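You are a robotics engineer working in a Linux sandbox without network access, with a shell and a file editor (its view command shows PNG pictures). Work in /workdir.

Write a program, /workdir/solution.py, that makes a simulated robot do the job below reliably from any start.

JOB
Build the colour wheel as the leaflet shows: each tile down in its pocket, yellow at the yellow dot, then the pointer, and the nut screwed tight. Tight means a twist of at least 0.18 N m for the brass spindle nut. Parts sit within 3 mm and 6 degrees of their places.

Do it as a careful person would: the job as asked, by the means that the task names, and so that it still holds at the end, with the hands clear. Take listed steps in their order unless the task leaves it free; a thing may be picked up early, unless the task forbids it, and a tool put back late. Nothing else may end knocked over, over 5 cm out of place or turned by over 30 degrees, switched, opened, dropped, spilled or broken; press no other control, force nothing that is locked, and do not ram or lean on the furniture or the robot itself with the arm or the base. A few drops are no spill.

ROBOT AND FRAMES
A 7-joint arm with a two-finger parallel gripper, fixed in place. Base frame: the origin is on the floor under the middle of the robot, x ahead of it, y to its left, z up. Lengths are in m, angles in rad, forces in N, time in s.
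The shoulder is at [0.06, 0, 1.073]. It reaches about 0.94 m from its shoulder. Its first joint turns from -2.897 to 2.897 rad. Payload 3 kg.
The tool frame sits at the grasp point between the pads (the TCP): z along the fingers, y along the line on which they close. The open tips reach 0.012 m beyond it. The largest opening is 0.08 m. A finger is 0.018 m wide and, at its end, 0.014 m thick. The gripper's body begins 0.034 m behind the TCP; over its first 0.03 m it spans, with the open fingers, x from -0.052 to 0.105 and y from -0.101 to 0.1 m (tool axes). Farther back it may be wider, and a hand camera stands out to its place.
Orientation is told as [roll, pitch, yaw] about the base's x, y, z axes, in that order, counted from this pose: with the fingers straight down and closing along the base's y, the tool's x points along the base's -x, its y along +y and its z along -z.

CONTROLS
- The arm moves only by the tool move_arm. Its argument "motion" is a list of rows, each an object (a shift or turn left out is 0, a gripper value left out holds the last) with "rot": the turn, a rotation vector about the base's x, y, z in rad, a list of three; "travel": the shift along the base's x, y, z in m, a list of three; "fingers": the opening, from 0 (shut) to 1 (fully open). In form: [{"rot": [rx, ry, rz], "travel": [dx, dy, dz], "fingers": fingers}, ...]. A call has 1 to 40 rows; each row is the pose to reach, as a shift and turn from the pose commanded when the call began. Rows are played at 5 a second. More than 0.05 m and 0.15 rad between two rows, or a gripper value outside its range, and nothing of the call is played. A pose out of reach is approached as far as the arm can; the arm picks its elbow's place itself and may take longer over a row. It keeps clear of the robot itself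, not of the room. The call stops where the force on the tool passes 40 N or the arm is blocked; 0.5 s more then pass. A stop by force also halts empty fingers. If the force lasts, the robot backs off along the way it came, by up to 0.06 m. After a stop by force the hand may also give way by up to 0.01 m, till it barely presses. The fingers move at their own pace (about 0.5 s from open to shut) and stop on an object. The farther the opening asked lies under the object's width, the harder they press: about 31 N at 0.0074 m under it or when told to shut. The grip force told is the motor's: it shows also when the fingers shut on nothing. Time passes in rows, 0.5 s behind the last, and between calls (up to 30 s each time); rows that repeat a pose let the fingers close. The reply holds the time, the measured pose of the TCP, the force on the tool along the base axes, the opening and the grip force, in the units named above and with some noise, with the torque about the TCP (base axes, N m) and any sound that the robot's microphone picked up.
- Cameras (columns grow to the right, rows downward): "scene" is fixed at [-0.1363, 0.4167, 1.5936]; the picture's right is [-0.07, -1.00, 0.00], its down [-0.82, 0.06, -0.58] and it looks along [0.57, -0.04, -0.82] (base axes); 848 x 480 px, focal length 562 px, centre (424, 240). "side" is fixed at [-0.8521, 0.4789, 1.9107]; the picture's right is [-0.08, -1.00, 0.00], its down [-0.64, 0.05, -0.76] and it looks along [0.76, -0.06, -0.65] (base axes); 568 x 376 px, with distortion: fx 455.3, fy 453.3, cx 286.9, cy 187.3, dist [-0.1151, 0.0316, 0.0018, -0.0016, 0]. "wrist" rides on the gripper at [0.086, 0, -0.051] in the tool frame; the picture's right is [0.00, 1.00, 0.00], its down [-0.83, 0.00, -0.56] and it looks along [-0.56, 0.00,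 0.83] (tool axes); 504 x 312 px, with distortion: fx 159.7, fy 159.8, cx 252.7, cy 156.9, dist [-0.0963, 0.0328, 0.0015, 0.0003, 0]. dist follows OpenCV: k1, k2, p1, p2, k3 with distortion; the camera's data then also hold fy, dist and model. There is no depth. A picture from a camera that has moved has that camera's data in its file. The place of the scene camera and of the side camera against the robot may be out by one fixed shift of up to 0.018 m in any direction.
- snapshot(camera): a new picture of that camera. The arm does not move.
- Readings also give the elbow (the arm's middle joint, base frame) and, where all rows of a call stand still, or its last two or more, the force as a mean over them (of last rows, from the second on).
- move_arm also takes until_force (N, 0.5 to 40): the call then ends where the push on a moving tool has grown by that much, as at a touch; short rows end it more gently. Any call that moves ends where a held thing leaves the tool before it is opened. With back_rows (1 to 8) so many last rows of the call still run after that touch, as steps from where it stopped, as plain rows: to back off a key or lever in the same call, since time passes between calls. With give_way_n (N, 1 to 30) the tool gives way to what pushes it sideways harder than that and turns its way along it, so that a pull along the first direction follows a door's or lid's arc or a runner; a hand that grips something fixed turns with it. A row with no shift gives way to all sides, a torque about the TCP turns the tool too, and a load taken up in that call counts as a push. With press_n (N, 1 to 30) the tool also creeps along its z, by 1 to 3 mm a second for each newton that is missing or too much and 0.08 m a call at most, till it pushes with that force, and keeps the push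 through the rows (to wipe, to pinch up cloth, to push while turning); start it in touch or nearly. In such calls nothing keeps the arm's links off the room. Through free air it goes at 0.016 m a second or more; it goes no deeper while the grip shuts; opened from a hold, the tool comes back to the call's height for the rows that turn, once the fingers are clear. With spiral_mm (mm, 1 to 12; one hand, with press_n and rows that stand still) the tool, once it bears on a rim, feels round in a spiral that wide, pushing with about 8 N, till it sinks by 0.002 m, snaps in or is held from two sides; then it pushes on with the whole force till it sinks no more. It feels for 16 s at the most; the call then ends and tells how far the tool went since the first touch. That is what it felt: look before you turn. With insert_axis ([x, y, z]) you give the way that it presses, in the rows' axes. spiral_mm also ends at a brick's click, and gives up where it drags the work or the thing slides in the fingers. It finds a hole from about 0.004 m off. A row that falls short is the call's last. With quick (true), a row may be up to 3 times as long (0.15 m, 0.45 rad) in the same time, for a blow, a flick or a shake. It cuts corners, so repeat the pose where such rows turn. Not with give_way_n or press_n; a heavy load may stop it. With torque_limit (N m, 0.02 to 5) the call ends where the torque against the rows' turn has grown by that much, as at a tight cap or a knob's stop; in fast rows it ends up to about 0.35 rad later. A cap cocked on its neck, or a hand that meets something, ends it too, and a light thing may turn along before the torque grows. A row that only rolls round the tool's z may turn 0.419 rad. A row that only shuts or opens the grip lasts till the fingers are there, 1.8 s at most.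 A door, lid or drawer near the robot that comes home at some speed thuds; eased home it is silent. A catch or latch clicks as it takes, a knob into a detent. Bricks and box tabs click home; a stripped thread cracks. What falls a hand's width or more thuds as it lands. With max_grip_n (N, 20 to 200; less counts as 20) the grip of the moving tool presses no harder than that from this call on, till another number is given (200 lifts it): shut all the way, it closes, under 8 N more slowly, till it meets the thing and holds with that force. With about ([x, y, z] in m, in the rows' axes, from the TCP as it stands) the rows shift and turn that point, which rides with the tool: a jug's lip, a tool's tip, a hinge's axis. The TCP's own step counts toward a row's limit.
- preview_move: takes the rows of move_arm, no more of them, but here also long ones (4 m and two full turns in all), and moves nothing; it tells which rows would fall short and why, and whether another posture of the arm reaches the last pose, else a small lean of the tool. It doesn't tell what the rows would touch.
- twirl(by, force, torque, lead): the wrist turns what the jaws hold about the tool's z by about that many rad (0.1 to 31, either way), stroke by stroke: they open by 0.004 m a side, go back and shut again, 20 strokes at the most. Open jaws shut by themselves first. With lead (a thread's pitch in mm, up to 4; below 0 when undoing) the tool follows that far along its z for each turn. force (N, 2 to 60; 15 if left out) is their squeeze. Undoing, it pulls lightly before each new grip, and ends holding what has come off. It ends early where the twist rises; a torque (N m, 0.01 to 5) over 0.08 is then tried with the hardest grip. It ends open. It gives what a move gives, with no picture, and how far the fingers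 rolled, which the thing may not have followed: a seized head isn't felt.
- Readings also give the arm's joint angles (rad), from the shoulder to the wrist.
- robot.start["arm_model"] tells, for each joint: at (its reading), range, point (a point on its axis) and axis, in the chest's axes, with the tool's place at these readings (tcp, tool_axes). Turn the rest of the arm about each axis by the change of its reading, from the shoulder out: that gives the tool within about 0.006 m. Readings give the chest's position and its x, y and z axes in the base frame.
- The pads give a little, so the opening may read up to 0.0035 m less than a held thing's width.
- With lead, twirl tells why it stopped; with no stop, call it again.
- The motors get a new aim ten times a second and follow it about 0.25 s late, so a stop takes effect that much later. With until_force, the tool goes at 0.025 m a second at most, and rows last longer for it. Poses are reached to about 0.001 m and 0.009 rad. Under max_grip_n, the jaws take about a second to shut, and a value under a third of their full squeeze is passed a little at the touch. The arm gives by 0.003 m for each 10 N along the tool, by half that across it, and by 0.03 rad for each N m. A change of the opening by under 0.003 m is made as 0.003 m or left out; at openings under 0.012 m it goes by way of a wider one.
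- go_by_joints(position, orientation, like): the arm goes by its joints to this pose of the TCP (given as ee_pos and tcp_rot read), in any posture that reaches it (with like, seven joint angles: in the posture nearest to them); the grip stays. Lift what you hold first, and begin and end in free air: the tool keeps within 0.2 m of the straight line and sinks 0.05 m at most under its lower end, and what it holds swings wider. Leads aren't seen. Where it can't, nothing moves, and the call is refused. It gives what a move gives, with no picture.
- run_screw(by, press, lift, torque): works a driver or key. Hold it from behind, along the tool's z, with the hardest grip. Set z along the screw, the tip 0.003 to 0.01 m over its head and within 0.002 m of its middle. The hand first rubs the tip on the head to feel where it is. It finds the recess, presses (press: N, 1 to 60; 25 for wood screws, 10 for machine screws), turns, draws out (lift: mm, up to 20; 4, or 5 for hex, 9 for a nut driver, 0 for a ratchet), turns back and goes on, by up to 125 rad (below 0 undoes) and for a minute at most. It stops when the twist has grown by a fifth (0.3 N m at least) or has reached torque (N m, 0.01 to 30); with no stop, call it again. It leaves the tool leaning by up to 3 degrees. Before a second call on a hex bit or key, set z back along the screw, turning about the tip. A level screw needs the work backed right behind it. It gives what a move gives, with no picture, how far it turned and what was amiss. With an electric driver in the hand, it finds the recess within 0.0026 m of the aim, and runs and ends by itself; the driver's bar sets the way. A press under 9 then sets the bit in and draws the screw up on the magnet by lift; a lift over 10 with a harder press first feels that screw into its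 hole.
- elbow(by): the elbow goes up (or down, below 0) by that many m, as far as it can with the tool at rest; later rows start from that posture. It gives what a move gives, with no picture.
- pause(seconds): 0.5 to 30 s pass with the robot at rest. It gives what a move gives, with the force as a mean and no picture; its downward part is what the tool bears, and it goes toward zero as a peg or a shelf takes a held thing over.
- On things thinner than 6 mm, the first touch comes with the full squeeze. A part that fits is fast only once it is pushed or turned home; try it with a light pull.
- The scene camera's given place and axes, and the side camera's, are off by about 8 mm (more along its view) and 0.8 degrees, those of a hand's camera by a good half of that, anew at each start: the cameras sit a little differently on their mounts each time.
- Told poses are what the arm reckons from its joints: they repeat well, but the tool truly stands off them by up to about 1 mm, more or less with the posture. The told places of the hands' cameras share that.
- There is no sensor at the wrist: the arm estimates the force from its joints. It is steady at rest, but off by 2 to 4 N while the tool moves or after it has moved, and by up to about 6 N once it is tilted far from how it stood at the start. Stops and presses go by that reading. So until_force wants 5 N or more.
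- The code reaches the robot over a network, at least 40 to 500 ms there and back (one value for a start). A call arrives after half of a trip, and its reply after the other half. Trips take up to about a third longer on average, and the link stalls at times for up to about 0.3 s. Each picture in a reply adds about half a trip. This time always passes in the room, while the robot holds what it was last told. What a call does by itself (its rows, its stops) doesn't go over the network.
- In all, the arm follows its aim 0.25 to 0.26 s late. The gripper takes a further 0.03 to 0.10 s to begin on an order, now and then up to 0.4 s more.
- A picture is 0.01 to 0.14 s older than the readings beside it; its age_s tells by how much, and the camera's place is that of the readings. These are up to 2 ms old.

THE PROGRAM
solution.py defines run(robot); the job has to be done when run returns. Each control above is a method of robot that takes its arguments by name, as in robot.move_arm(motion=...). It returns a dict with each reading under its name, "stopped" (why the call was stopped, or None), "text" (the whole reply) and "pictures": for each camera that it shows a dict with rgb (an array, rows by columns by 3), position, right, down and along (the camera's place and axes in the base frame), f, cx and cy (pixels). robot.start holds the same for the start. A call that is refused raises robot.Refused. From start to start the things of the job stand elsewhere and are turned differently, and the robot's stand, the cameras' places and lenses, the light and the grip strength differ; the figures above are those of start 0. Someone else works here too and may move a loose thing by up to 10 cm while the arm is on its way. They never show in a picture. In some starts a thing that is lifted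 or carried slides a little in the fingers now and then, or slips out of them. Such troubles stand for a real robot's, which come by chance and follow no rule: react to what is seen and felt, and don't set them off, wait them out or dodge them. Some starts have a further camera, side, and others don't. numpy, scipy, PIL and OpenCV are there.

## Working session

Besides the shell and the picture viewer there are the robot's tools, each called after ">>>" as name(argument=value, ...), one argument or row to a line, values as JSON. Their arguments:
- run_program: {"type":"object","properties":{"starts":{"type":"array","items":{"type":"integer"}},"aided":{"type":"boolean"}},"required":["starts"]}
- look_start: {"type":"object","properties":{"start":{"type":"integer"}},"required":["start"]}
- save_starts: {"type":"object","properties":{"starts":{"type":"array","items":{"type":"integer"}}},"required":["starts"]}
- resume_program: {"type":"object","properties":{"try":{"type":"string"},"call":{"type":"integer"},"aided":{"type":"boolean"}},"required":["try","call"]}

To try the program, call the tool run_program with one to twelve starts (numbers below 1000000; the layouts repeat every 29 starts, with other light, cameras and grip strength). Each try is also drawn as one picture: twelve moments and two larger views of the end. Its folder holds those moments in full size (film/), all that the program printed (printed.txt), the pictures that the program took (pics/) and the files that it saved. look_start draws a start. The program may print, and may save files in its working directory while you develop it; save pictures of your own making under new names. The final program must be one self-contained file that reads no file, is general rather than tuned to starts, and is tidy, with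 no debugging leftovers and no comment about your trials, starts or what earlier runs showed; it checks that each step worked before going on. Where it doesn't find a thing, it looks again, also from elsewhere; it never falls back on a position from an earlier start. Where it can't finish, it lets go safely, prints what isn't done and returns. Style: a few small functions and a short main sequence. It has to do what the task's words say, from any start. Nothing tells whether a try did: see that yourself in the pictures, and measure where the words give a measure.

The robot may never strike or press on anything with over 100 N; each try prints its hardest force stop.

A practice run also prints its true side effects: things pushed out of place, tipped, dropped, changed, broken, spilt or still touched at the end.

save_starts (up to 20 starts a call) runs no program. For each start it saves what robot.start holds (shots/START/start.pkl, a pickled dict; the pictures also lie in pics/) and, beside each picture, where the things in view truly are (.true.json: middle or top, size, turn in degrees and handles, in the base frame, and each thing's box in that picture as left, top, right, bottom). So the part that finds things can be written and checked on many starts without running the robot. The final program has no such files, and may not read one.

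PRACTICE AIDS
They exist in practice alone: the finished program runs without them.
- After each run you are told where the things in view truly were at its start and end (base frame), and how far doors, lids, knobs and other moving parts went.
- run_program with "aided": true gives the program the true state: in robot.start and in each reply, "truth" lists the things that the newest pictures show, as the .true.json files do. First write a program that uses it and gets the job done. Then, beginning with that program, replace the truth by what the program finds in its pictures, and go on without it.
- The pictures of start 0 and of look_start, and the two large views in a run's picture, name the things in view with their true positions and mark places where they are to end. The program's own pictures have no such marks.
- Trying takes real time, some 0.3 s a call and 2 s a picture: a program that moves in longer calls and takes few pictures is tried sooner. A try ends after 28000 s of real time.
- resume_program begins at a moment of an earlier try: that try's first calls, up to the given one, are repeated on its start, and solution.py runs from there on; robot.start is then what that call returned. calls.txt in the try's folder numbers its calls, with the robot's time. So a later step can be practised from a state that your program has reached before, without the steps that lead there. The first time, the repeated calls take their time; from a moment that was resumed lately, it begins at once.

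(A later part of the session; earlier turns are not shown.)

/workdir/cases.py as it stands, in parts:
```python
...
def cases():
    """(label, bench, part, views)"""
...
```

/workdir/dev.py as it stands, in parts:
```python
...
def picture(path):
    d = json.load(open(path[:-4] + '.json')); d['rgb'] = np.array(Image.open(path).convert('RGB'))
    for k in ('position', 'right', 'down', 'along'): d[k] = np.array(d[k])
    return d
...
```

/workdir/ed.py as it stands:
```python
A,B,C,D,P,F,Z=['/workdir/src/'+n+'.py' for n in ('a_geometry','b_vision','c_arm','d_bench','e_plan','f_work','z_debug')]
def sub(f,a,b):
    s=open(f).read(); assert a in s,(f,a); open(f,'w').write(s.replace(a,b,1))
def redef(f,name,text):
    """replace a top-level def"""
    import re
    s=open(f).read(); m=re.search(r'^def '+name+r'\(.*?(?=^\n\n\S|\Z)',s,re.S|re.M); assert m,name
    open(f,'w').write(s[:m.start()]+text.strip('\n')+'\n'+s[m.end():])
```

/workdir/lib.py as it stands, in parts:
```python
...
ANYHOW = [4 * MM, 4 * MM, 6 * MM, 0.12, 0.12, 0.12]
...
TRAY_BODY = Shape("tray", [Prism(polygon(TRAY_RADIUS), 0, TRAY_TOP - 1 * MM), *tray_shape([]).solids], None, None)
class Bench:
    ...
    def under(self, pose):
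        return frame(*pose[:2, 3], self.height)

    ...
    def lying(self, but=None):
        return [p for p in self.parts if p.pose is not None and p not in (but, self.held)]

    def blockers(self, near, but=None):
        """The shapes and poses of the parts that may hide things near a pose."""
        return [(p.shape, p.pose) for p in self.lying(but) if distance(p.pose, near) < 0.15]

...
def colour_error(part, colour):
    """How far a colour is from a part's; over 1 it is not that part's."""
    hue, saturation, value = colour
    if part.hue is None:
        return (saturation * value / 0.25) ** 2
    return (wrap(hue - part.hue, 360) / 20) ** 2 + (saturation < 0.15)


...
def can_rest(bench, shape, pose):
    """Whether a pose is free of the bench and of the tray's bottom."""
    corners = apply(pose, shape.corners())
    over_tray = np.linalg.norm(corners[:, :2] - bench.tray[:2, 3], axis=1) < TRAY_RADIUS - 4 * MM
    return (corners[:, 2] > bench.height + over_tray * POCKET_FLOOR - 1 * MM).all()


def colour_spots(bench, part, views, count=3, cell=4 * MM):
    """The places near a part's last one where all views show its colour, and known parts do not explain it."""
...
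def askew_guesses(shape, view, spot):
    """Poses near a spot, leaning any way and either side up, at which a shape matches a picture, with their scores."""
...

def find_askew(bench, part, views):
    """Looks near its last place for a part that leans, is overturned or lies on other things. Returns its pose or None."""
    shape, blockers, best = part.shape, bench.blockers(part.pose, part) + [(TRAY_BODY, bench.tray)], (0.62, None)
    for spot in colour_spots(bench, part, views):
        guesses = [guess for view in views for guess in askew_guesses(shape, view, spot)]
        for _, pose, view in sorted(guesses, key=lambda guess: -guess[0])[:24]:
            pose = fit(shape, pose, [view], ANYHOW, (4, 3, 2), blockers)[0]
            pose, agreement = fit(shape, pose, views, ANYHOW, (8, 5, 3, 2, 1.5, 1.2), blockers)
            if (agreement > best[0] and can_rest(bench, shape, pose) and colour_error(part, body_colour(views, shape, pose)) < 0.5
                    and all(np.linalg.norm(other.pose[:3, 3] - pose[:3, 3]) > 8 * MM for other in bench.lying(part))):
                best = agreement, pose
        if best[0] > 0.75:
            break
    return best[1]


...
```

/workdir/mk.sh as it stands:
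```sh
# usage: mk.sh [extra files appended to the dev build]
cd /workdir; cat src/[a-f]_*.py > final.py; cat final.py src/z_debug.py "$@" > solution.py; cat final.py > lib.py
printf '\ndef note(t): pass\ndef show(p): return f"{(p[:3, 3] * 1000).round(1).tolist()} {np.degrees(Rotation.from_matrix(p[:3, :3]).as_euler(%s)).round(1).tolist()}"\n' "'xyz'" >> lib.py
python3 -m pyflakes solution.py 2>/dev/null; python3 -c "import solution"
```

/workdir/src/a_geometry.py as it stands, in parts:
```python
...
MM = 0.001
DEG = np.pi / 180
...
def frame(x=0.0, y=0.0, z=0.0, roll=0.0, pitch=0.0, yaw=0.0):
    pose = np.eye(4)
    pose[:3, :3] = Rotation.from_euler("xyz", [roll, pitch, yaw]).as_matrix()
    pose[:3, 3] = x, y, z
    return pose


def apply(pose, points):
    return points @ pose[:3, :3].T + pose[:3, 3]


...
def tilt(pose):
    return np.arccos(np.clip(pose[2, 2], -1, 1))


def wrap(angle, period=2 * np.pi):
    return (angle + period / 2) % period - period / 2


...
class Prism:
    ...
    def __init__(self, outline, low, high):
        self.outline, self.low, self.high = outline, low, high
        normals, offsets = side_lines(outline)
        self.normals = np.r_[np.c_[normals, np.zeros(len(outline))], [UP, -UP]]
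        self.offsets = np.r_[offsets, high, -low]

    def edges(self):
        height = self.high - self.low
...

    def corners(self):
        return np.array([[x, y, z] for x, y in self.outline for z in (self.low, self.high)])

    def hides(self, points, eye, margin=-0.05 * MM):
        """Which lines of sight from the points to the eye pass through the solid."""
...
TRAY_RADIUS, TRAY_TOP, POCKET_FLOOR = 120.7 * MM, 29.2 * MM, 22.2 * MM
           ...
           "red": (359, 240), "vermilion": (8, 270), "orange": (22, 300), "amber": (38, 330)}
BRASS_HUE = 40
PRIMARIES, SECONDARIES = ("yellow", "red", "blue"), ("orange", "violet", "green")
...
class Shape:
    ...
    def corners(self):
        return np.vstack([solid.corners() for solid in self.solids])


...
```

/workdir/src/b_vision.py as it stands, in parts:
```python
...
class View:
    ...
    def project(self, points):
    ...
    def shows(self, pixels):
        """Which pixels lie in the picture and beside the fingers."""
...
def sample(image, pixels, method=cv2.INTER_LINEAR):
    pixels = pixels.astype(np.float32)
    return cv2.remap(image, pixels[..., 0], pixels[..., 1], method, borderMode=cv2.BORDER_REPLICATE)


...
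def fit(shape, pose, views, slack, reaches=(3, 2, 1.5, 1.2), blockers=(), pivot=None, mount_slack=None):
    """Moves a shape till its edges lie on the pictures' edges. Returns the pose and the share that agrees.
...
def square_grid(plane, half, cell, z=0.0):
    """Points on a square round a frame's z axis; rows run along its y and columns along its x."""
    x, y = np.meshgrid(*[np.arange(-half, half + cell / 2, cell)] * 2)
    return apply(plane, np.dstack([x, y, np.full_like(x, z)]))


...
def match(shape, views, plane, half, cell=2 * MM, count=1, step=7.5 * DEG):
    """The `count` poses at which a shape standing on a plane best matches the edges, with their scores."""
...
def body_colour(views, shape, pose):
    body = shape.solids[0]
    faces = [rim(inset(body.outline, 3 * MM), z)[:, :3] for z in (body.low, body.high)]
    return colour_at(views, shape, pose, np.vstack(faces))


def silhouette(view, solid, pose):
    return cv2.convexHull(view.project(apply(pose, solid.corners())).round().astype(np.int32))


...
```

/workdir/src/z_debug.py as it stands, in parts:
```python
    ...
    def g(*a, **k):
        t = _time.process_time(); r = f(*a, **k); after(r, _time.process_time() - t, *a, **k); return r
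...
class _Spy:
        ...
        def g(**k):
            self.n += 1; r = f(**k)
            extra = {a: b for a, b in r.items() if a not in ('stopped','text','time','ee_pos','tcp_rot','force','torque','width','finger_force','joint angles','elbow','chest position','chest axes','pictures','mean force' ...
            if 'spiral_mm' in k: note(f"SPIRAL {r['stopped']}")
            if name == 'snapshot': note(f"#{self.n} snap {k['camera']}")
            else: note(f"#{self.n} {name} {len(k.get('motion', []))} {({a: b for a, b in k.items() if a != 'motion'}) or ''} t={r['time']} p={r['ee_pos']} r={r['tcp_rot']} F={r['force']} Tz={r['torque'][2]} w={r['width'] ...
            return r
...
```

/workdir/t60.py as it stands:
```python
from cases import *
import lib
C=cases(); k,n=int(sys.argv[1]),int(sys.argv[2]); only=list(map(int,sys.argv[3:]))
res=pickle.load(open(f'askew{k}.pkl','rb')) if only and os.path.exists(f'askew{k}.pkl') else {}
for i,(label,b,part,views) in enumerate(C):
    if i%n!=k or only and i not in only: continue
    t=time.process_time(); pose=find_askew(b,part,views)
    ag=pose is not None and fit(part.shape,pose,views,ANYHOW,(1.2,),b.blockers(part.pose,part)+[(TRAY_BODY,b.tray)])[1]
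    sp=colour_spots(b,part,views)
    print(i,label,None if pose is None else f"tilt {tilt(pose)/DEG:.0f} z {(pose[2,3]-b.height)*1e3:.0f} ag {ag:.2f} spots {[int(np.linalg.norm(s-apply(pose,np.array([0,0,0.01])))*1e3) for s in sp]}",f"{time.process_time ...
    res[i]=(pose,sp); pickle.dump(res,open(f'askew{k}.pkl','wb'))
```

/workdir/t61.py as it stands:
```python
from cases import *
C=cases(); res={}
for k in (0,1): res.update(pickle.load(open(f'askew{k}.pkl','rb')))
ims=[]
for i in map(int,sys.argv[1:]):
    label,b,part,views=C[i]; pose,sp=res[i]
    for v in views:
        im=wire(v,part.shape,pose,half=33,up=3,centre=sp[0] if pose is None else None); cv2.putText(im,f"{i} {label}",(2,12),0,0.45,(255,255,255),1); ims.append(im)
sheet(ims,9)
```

View /workdir/v/a.png

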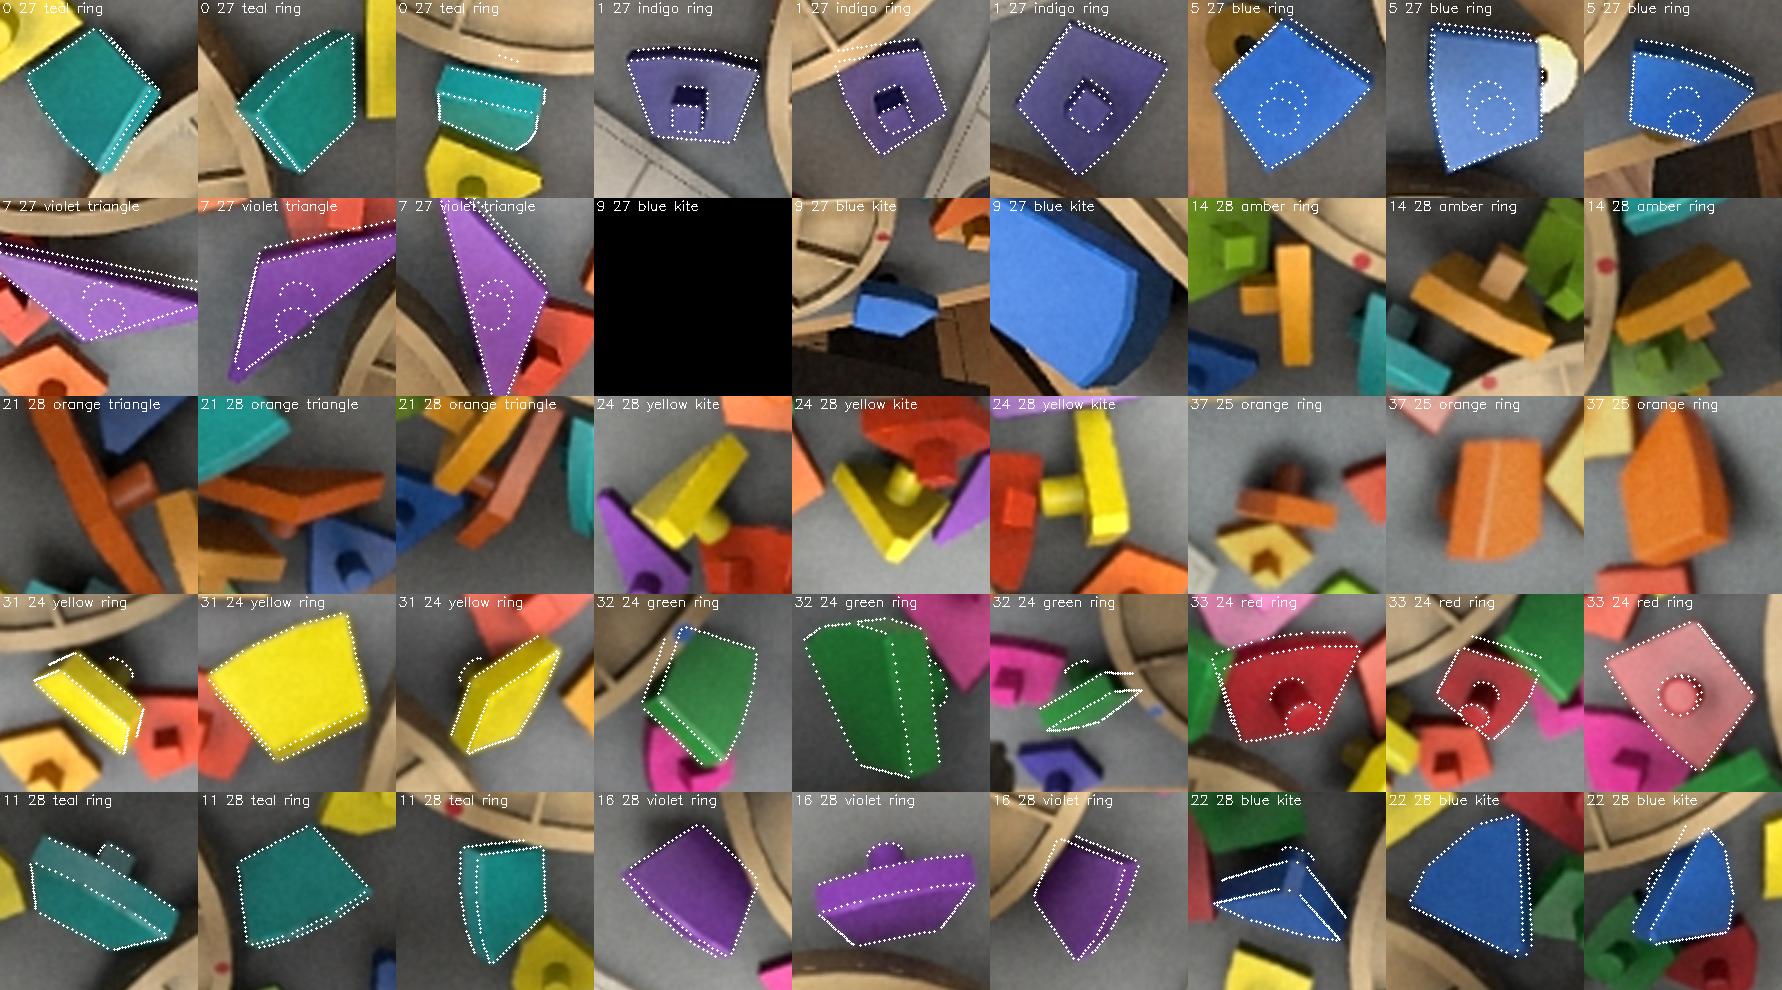

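```bash
cd /workdir; cat > t62.py <<'EOF'
from cases import *
C=cases()
for i in map(int,sys.argv[1:]):
    label,b,part,views=C[i]; shape=part.shape; blockers=b.blockers(part.pose,part)+[(TRAY_BODY,b.tray)]
    spot=colour_spots(b,part,views)[0]; print(i,label,(spot-[0,0,b.height]).round(3))
    guesses=[g for v in views for g in askew_guesses(shape,v,spot)]; out=[]
    for sc,pose,view in sorted(guesses,key=lambda g:-g[0])[:40]:
        t0=tilt(pose); pose=fit(shape,pose,[view],ANYHOW,(4,3,2),blockers)[0]
        pose,ag=fit(shape,pose,views,ANYHOW,(8,5,3,2,1.5,1.2),blockers)
        out.append((round(ag,2),len(out),round(sc,2),round(t0/DEG),round(tilt(pose)/DEG),round((apply(pose,shape.corners())[:,2].min()-b.height)*1e3,1),round(colour_error(part,body_colour(views,shape,pose)),2)))
    for o in sorted(out)[::-1][:4]: print('   ag,rank,score,tilt0,tilt,low,col',[float(x) for x in o])
EOF
export OMP_NUM_THREADS=1 OPENBLAS_NUM_THREADS=1; python3 t62.py 5 7 14 21 > o1.txt & python3 t62.py 24 37 32 > o2.txt; wait; cat o1.txt o2.txt
```

```text
5 27 blue ring [0.394 0.211 0.018]
   ag,rank,score,tilt0,tilt,low,col [0.85, 31.0, 0.8700000047683716, 165.0, 179.0, -1.6, 0.0]
   ag,rank,score,tilt0,tilt,low,col [0.85, 29.0, 0.8799999952316284, 150.0, 179.0, -1.6, 0.0]
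   ag,rank,score,tilt0,tilt,low,col [0.85, 21.0, 0.8899999856948853, 165.0, 179.0, -1.6, 0.0]
   ag,rank,score,tilt0,tilt,low,col [0.85, 17.0, 0.8899999856948853, 180.0, 179.0, -1.5, 0.0]
7 27 violet triangle [0.374 0.505 0.018]
   ag,rank,score,tilt0,tilt,low,col [0.82, 19.0, 0.8999999761581421, 165.0, 173.0, -1.9, 0.02]
   ag,rank,score,tilt0,tilt,low,col [0.69, 39.0, 0.8700000047683716, 165.0, 172.0, -1.9, 0.03]
   ag,rank,score,tilt0,tilt,low,col [0.68, 17.0, 0.8999999761581421, 150.0, 166.0, -3.0, 0.04]
   ag,rank,score,tilt0,tilt,low,col [0.66, 1.0, 0.9200000166893005, 180.0, 171.0, -2.1, 0.02]
14 28 amber ring [0.566 0.186 0.024]
   ag,rank,score,tilt0,tilt,low,col [0.6, 18.0, 0.6000000238418579, 60.0, 69.0, -24.7, 0.01]
   ag,rank,score,tilt0,tilt,low,col [0.6, 8.0, 0.6299999952316284, 60.0, 70.0, -23.4, 0.01]
   ag,rank,score,tilt0,tilt,low,col [0.57, 35.0, 0.5699999928474426, 165.0, 165.0, -6.9, 0.0]
   ag,rank,score,tilt0,tilt,low,col [0.57, 17.0, 0.6100000143051147, 165.0, 167.0, -2.9, 0.0]
21 28 orange triangle [0.594 0.154 0.012]
   ag,rank,score,tilt0,tilt,low,col [0.55, 9.0, 0.7400000095367432, 165.0, 163.0, -10.0, 0.44]
   ag,rank,score,tilt0,tilt,low,col [0.54, 5.0, 0.75, 105.0, 100.0, -33.9, 0.36]
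   ag,rank,score,tilt0,tilt,low,col [0.54, 3.0, 0.75, 165.0, 163.0, -9.7, 0.43]
   ag,rank,score,tilt0,tilt,low,col [0.53, 23.0, 0.7300000190734863, 150.0, 157.0, -4.4, 0.55]
24 28 yellow kite [0.533 0.503 0.018]
   ag,rank,score,tilt0,tilt,low,col [0.73, 39.0, 0.6399999856948853, 105.0, 89.0, 0.5, 0.1]
   ag,rank,score,tilt0,tilt,low,col [0.73, 38.0, 0.6399999856948853, 75.0, 91.0, 0.3, 0.1]
   ag,rank,score,tilt0,tilt,low,col [0.53, 3.0, 0.6600000262260437, 165.0, 177.0, -11.6, 0.21]
   ag,rank,score,tilt0,tilt,low,col [0.49, 37.0, 0.6399999856948853, 120.0, 120.0, -0.2, 0.07]
37 25 orange ring [0.435 0.543 0.012]
   ag,rank,score,tilt0,tilt,low,col [0.82, 25.0, 0.7099999785423279, 135.0, 136.0, 0.1, 0.03]
   ag,rank,score,tilt0,tilt,low,col [0.77, 24.0, 0.7099999785423279, 45.0, 44.0, 0.5, 0.03]
   ag,rank,score,tilt0,tilt,low,col [0.59, 39.0, 0.6899999976158142, 165.0, 173.0, -17.2, 0.01]
   ag,rank,score,tilt0,tilt,low,col [0.59, 27.0, 0.699999988079071, 165.0, 176.0, -16.3, 0.0]
32 24 green ring [0.329 0.453 0.012]
   ag,rank,score,tilt0,tilt,low,col [0.77, 25.0, 0.6200000047683716, 135.0, 136.0, 0.8, 0.0]
   ag,rank,score,tilt0,tilt,low,col [0.77, 1.0, 0.7400000095367432, 150.0, 136.0, 0.9, 0.0]
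   ag,rank,score,tilt0,tilt,low,col [0.71, 24.0, 0.6200000047683716, 45.0, 44.0, 1.3, 0.0]
   ag,rank,score,tilt0,tilt,low,col [0.55, 3.0, 0.6800000071525574, 150.0, 149.0, -6.0, 0.01]
```

```bash
cd /workdir; cat > e3.py <<'EOF'
from ed import *
redef(B,'silhouette','''
def silhouette(view, shape, pose):
    """A mask of the pixels that a thing covers."""
    mask = np.zeros(view.rgb.shape[:2], np.uint8)
    for solid in shape.solids:
        hull = cv2.convexHull((16 * view.project(apply(pose, solid.corners))).astype(np.int32))
        cv2.fillConvexPoly(mask, hull, 1, shift=4)
    return mask
''')
sub(A,'''        self.offsets = np.r_[offsets, high, -low]
''','''        self.offsets = np.r_[offsets, high, -low]
        self.corners = np.array([[x, y, z] for x, y in outline for z in (low, high)])
''')
sub(A,'''    def corners(self):
        return np.array([[x, y, z] for x, y in self.outline for z in (self.low, self.high)])

''','')
sub(A,"solid.corners() for","solid.corners for")
redef(D,'colour_spots','''
def likeness(bench, part, view):
    """How much each pixel looks like a part, from 0 to 1. Known parts of a like colour count as undecided."""
    hue, saturation, _ = cv2.split(cv2.cvtColor(view.rgb.astype(np.float32) / 255, cv2.COLOR_RGB2HSV))
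    alike = np.exp(-(wrap(hue - part.hue, 360) / 13) ** 2) * np.clip((saturation - 0.3) / 0.3, 0, 1)
    for other in bench.lying(part):
        if other.hue and abs(wrap(other.hue - part.hue, 360)) < 25:
            alike[cv2.dilate(silhouette(view, other.shape, other.pose), None) > 0] *= 0.45
    return np.where(view.shows(np.dstack(np.indices(alike.shape)[::-1])), alike, 0.4)


def colour_spots(views, images, centre, count=3):
    """The places near a pose at which the views agree best on the likeness in their images."""
    grid = np.array([square_grid(centre, 0.18, 4 * MM, z) for z in np.arange(12, 70, 6) * MM])
    score = np.mean([[sample(image, view.project(level)) for level in grid] for view, image in zip(views, images)], 0)
    score = gaussian_filter(score ** 3, (0.5, 2.5, 2.5), mode="nearest")
    for _ in range(count):
        spot = grid.reshape(-1, 3)[score.argmax()]
        score[np.linalg.norm(grid[..., :2] - spot[:2], axis=-1) < 35 * MM] = 0
        yield spot
''')
redef(D,'askew_guesses','''
def guesses_by_colour(bench, part, views):
    """Lists of poses, turned any way, at which a part's silhouettes cover its colour and little else."""
    images, random = [likeness(bench, part, view) for view in views], np.random.default_rng(part.attempts)
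    gains, middle = [np.float32(image - 0.4) for image in images], frame(z=-10 * MM)

    def cover(pose):
        masks = [silhouette(view, part.shape, pose @ middle) for view in views]
        return sum(cv2.mean(gain, mask)[0] * cv2.countNonZero(mask) for gain, mask in zip(gains, masks))

    def climb(pose, spreads):
        best = cover(pose), pose
        for spread in spreads:
            trial = best[1] @ frame(*random.normal(0, spread, 6) * [3 * MM, 3 * MM, 3 * MM, 0.15, 0.15, 0.15])
            best = max(best, (cover(trial), trial), key=lambda scored: scored[0])
        return best

    for spot in colour_spots(views, images, bench.under(part.pose)):
        poses = [frame(*spot, *turn) for turn in Rotation.random(1200, random).as_euler("xyz")]
        for spreads, kept in (((), 100), ([1] * 20, 30), (np.linspace(1, 0.2, 70), 10)):
            poses = [pose for _, pose in sorted((climb(p, spreads) for p in poses), key=lambda scored: -scored[0])[:kept]]
        yield [pose @ middle @ flip for pose in poses for flip in (np.eye(4), upside_down(part.shape))]


def guesses_by_edges(bench, part, views):
    """Lists of leaning poses near its last one at which a part's outline matches a picture."""
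    leans = [(0, 0)] + [(lean * DEG, k * 2 * np.pi / count) for lean, count in ((13, 6), (26, 12)) for k in range(count)]
    for view in views:
        planes = [bench.under(part.pose) @ frame(z=z, pitch=lean, yaw=way) for z in np.arange(-12, 90, 20) * MM for lean, way in leans]
        found = sorted((match(part.shape, [view], plane, 0.1)[0] for plane in planes), key=lambda found: -found[1])
        yield [fit(part.shape, pose, [view], ANYHOW, (4, 3, 2))[0] for pose, _ in found[:20]]


def upside_down(shape):
    return frame(z=shape.solids[0].low + shape.solids[0].high, roll=np.pi)
''')
redef(D,'find_askew','''
def find_askew(bench, part, views):
    """Looks near its last place for a part that leans, is overturned or lies on other things. Returns its pose or None."""
    shape, blockers, best = part.shape, bench.blockers(part.pose, part) + [(TRAY_BODY, bench.tray)], (0.62, None)
    for guesses in (guesses_by_colour if part.hue else guesses_by_edges)(bench, part, views):
        for guess in guesses:
            pose, agreement = fit(shape, guess, views, ANYHOW, (4 if part.hue else 8, 4, 3, 2, 1.5, 1.2), blockers)
            agreement += 0.04 * pose[2, 2]  # upside down, it has fewer edges that could disagree
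            if (agreement > best[0] and can_rest(bench, shape, pose) and colour_error(part, body_colour(views, shape, pose)) < 0.5
                    and all(np.linalg.norm(other.pose[:3, 3] - pose[:3, 3]) > 8 * MM for other in bench.lying(part))):
                best = agreement, pose
        if best[0] > 0.7:
            break
    return best[1]
''')
sub(D,"over_tray * POCKET_FLOOR - 1 * MM","over_tray * POCKET_FLOOR - 3 * MM")
EOF
python3 e3.py; sh mk.sh; sed -i 's/sp=colour_spots(b,part,views)/sp=list(colour_spots(views,[likeness(b,part,v) for v in views],b.under(part.pose))) if part.hue else [part.pose[:3,3]]/' t60.py
export OMP_NUM_THREADS=1 OPENBLAS_NUM_THREADS=1; (timeout 570 python3 t60.py 0 2 > o1.txt 2>&1 &  timeout 570 python3 t60.py 1 2 > o2.txt 2>&1; wait); cat o1.txt o2.txt | sort -n
```

```text
0 27 teal ring tilt 134 z 23 ag 0.81 spots [9, 249, 32] 6s
1 27 indigo ring None 17s
2 27 vermilion ring tilt 1 z -1 ag 0.91 spots [3, 103, 199] 6s
3 27 amber ring tilt 1 z -2 ag 0.95 spots [3, 181, 226] 6s
4 27 green ring tilt 45 z 19 ag 0.70 spots [232, 22, 361] 11s
5 27 blue ring tilt 179 z 26 ag 0.84 spots [3, 163, 34] 6s
6 27 red ring tilt 21 z 6 ag 0.82 spots [4, 152, 190] 6s
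7 27 violet triangle tilt 173 z 26 ag 0.84 spots [9, 27, 45] 7s
8 27 orange triangle tilt 21 z 5 ag 0.91 spots [2, 36, 36] 7s
9 27 blue kite tilt 91 z 24 ag 0.70 spots [4, 224, 189] 6s
10 28 lime ring tilt 31 z 10 ag 0.90 spots [7, 31, 39] 6s
11 28 teal ring tilt 133 z 24 ag 0.76 spots [4, 33, 37] 6s
12 28 magenta ring tilt 2 z -1 ag 0.88 spots [9, 35, 39] 6s
13 28 vermilion ring tilt 42 z 21 ag 0.87 spots [3, 166, 173] 6s
14 28 amber ring tilt 87 z 20 ag 0.75 spots [5, 154, 211] 6s
15 28 green ring tilt 24 z 7 ag 0.86 spots [3, 147, 36] 6s
16 28 violet ring tilt 132 z 24 ag 0.81 spots [6, 33, 37] 6s
17 28 orange ring tilt 0 z -0 ag 0.96 spots [2, 273, 79] 6s
18 28 yellow ring tilt 1 z -1 ag 0.92 spots [4, 141, 34] 6s
19 28 green triangle tilt 1 z 12 ag 0.87 spots [7, 215, 36] 6s
20 28 violet triangle tilt 3 z -0 ag 0.74 spots [218, 9, 32] 12s
21 28 orange triangle tilt 88 z 10 ag 0.69 spots [6, 32, 189] 6s
22 28 blue kite tilt 131 z 24 ag 0.81 spots [7, 196, 257] 6s
23 28 red kite tilt 20 z 7 ag 0.89 spots [4, 185, 35] 6s
24 28 yellow kite tilt 91 z 21 ag 0.76 spots [4, 149, 242] 6s
25 24 blue kite tilt 127 z 24 ag 0.79 spots [6, 153, 33] 6s
26 24 yellow kite tilt 1 z -0 ag 0.94 spots [2, 181, 36] 6s
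27 24 red kite tilt 1 z -0 ag 0.82 spots [2, 118, 186] 6s
28 24 green triangle tilt 1 z 29 ag 0.86 spots [4, 38, 33] 6s
29 24 orange triangle tilt 1 z -0 ag 0.97 spots [3, 33, 37] 6s
30 24 orange ring tilt 9 z 32 ag 0.86 spots [8, 214, 191] 6s
31 24 yellow ring tilt 140 z 26 ag 0.95 spots [3, 34, 153] 6s
32 24 green ring tilt 136 z 25 ag 0.78 spots [9, 31, 313] 7s
33 24 red ring tilt 34 z 46 ag 0.67 spots [202, 12, 37] 13s
34 25 blue kite tilt 29 z 47 ag 0.56 spots [226, 35, 19] 16s
35 25 violet triangle tilt 3 z -1 ag 0.77 spots [4, 34, 37] 6s
36 25 green triangle tilt 1 z -0 ag 0.97 spots [6, 35, 35] 6s
37 25 orange ring tilt 44 z 15 ag 0.78 spots [11, 275, 267] 6s
38 25 yellow ring tilt 1 z -0 ag 0.93 spots [3, 33, 36] 6s
39 25 blue ring tilt 3 z -1 ag 0.78 spots [10, 120, 31] 6s
40 25 magenta ring tilt 26 z 34 ag 0.83 spots [5, 33, 36] 6s
41 25 vermilion ring tilt 2 z -0 ag 0.85 spots [5, 34, 145] 6s
42 25 teal ring tilt 1 z 0 ag 0.94 spots [2, 34, 36] 6s
43 25 pointer None 32s
44 25 nut None 14s
```

```bash
cd /workdir; cat > e4.py <<'EOF'
from ed import *
sub(D,'''    alike = np.exp(-(wrap(hue - part.hue, 360) / 13) ** 2) * np.clip((saturation - 0.3) / 0.3, 0, 1)
''','''    palest = 0.35 if abs(part.hue - WOOD_HUE) < 20 else 0.15
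    alike = np.exp(-(wrap(hue - part.hue, 360) / 14) ** 2) * np.clip((saturation - palest) / 0.2, 0, 1)
''')
sub(A,"BRASS_HUE = 40","BRASS_HUE, WOOD_HUE = 40, 35")
redef(D,'guesses_by_colour','''
def guesses_by_colour(bench, part, views):
    """Lists of poses, turned any way, at which a part's silhouettes cover its colour and little else."""
    images, random = [likeness(bench, part, view) for view in views], np.random.default_rng(part.attempts)
    gains, body = [np.float32(image - 0.4) for image in images], part.shape.solids[0]
    from_middle = frame(z=-(body.low + body.high) / 2)

    def cover(middle):
        masks = [silhouette(view, part.shape, middle @ from_middle) for view in views]
        return sum(cv2.mean(gain, mask)[0] * cv2.countNonZero(mask) for gain, mask in zip(gains, masks))

    def climb(middle, spreads):
        best = cover(middle), middle
        for spread in spreads:
            trial = best[1] @ frame(*random.normal(0, spread, 6) * [3 * MM, 3 * MM, 3 * MM, 0.15, 0.15, 0.15])
            best = max(best, (cover(trial), trial), key=lambda scored: scored[0])
        return best

    for spot in colour_spots(views, images, bench.under(part.pose)):
        middles = [frame(*spot, *turn) for turn in Rotation.random(600, random).as_euler("xyz")]
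        for spreads, kept in (((), 60), ([1] * 25, 20), (np.linspace(0.8, 0.15, 90), 16)):
            ranked = sorted((climb(middle @ frame(roll=flip), spreads) for middle in middles for flip in (0, np.pi)),
                            key=lambda scored: -scored[0])[:kept]
            middles = [middle for _, middle in ranked]
        yield [middle @ from_middle for score, middle in ranked if score > 0.88 * ranked[0][0]]
''')
redef(D,'guesses_by_edges','''
def guesses_by_edges(bench, part, views):
    """Lists of leaning poses near its last one at which a part's outline matches a picture."""
    leans = [(0, 0)] + [(lean * DEG, k * 2 * np.pi / count) for lean, count in ((13, 6), (26, 12)) for k in range(count)]
    planes = [bench.under(part.pose) @ frame(z=z, pitch=lean, yaw=way)
              for z in np.arange(-12, 90, 20) * MM for lean, way in leans]
    for view in views:
        found = [(score, pose) for plane in planes for pose, score in match(part.shape, [view], plane, 0.12, count=3)
                 if can_rest(bench, part.shape, frame(z=15 * MM) @ pose)
                 and colour_error(part, body_colour([view], part.shape, pose)) < 0.5]
        best = sorted(found, key=lambda scored: -scored[0])[:20]
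        yield [fit(part.shape, pose, [view], ANYHOW, (4, 3, 2))[0] for _, pose in best]
''')
s=open(D).read(); i=s.index('def upside_down'); j=s.index('def find_askew'); open(D,'w').write(s[:i]+s[j:])
sub(D,"agreement += 0.04 * pose[2, 2]","agreement += 0.03 * pose[2, 2]")
EOF
python3 e4.py; sh mk.sh
export OMP_NUM_THREADS=1 OPENBLAS_NUM_THREADS=1; (timeout 570 python3 t60.py 0 2 > o1.txt 2>&1 &  timeout 570 python3 t60.py 1 2 > o2.txt 2>&1; wait); cat o1.txt o2.txt | sort -n | sed 's/spots//' | paste - - | column -t -s$'\t'
```

```text
bash: column: command not found
```

```bash
cd /workdir; cat o1.txt o2.txt | sort -n | sed 's/spots//' | paste - - ; rm -f v/a.png; python3 t61.py 1 4 9 14 21 24 37 32 33 34 43 7
```

```text
0 27 teal ring tilt 133 z 23 ag 0.80  [8, 249, 202] 8s	1 27 indigo ring tilt 2 z -2 ag 0.67  [6, 105, 33] 7s
2 27 vermilion ring tilt 1 z -1 ag 0.91  [3, 135, 100] 8s	3 27 amber ring tilt 1 z -2 ag 0.96  [3, 181, 226] 8s
4 27 green ring tilt 0 z 27 ag 0.75  [2, 231, 187] 8s	5 27 blue ring tilt 179 z 26 ag 0.84  [1, 163, 36] 8s
6 27 red ring tilt 21 z 6 ag 0.82  [4, 146, 190] 7s	7 27 violet triangle tilt 172 z 26 ag 0.84  [9, 32, 42] 25s
8 27 orange triangle tilt 22 z 5 ag 0.91  [2, 36, 124] 8s	9 27 blue kite tilt 91 z 24 ag 0.70  [1, 224, 190] 8s
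10 28 lime ring tilt 31 z 10 ag 0.90  [7, 31, 39] 8s	11 28 teal ring tilt 133 z 24 ag 0.77  [5, 35, 36] 8s
12 28 magenta ring tilt 1 z -0 ag 0.88  [7, 29, 33] 8s	13 28 vermilion ring tilt 42 z 21 ag 0.88  [3, 166, 203] 8s
14 28 amber ring tilt 87 z 20 ag 0.73  [5, 154, 205] 8s	15 28 green ring tilt 24 z 7 ag 0.87  [3, 36, 35] 8s
16 28 violet ring tilt 132 z 24 ag 0.80  [1, 35, 112] 8s	17 28 orange ring tilt 1 z 0 ag 0.97  [2, 273, 79] 8s
18 28 yellow ring tilt 1 z -1 ag 0.93  [3, 145, 34] 8s	19 28 green triangle tilt 2 z 12 ag 0.87  [5, 31, 39] 8s
20 28 violet triangle tilt 2 z -0 ag 0.74  [3, 218, 33] 8s	21 28 orange triangle tilt 92 z 11 ag 0.69  [4, 32, 186] 25s
22 28 blue kite tilt 131 z 24 ag 0.81  [7, 200, 195] 8s	23 28 red kite tilt 20 z 7 ag 0.89  [4, 185, 74] 8s
24 28 yellow kite tilt 91 z 21 ag 0.75  [4, 149, 173] 8s	25 24 blue kite tilt 127 z 24 ag 0.79  [6, 153, 33] 8s
26 24 yellow kite tilt 1 z -0 ag 0.94  [2, 181, 36] 8s	27 24 red kite tilt 1 z -0 ag 0.84  [2, 118, 186] 8s
28 24 green triangle tilt 0 z 29 ag 0.86  [4, 38, 33] 8s	29 24 orange triangle tilt 1 z -0 ag 0.97  [3, 33, 253] 9s
30 24 orange ring tilt 9 z 32 ag 0.86  [6, 210, 182] 9s	31 24 yellow ring tilt 140 z 26 ag 0.94  [3, 35, 186] 9s
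32 24 green ring tilt 136 z 25 ag 0.77  [9, 33, 313] 9s	33 24 red ring tilt 17 z 7 ag 0.71  [4, 35, 180] 8s
34 25 blue kite None 21s	35 25 violet triangle tilt 2 z -1 ag 0.76  [4, 34, 37] 8s
36 25 green triangle tilt 1 z -0 ag 0.96  [6, 35, 35] 8s	37 25 orange ring tilt 136 z 25 ag 0.83  [5, 271, 263] 8s
38 25 yellow ring tilt 1 z -0 ag 0.92  [3, 182, 33] 9s	39 25 blue ring tilt 1 z -0 ag 0.77  [2, 120, 36] 9s
40 25 magenta ring tilt 26 z 34 ag 0.85  [5, 33, 36] 8s	41 25 vermilion ring tilt 2 z -0 ag 0.84  [3, 34, 34] 8s
42 25 teal ring tilt 1 z 0 ag 0.94  [2, 34, 36] 8s	43 25 pointer tilt 0 z -0 ag 0.89  [69] 15s
44 25 nut None 19s	
```

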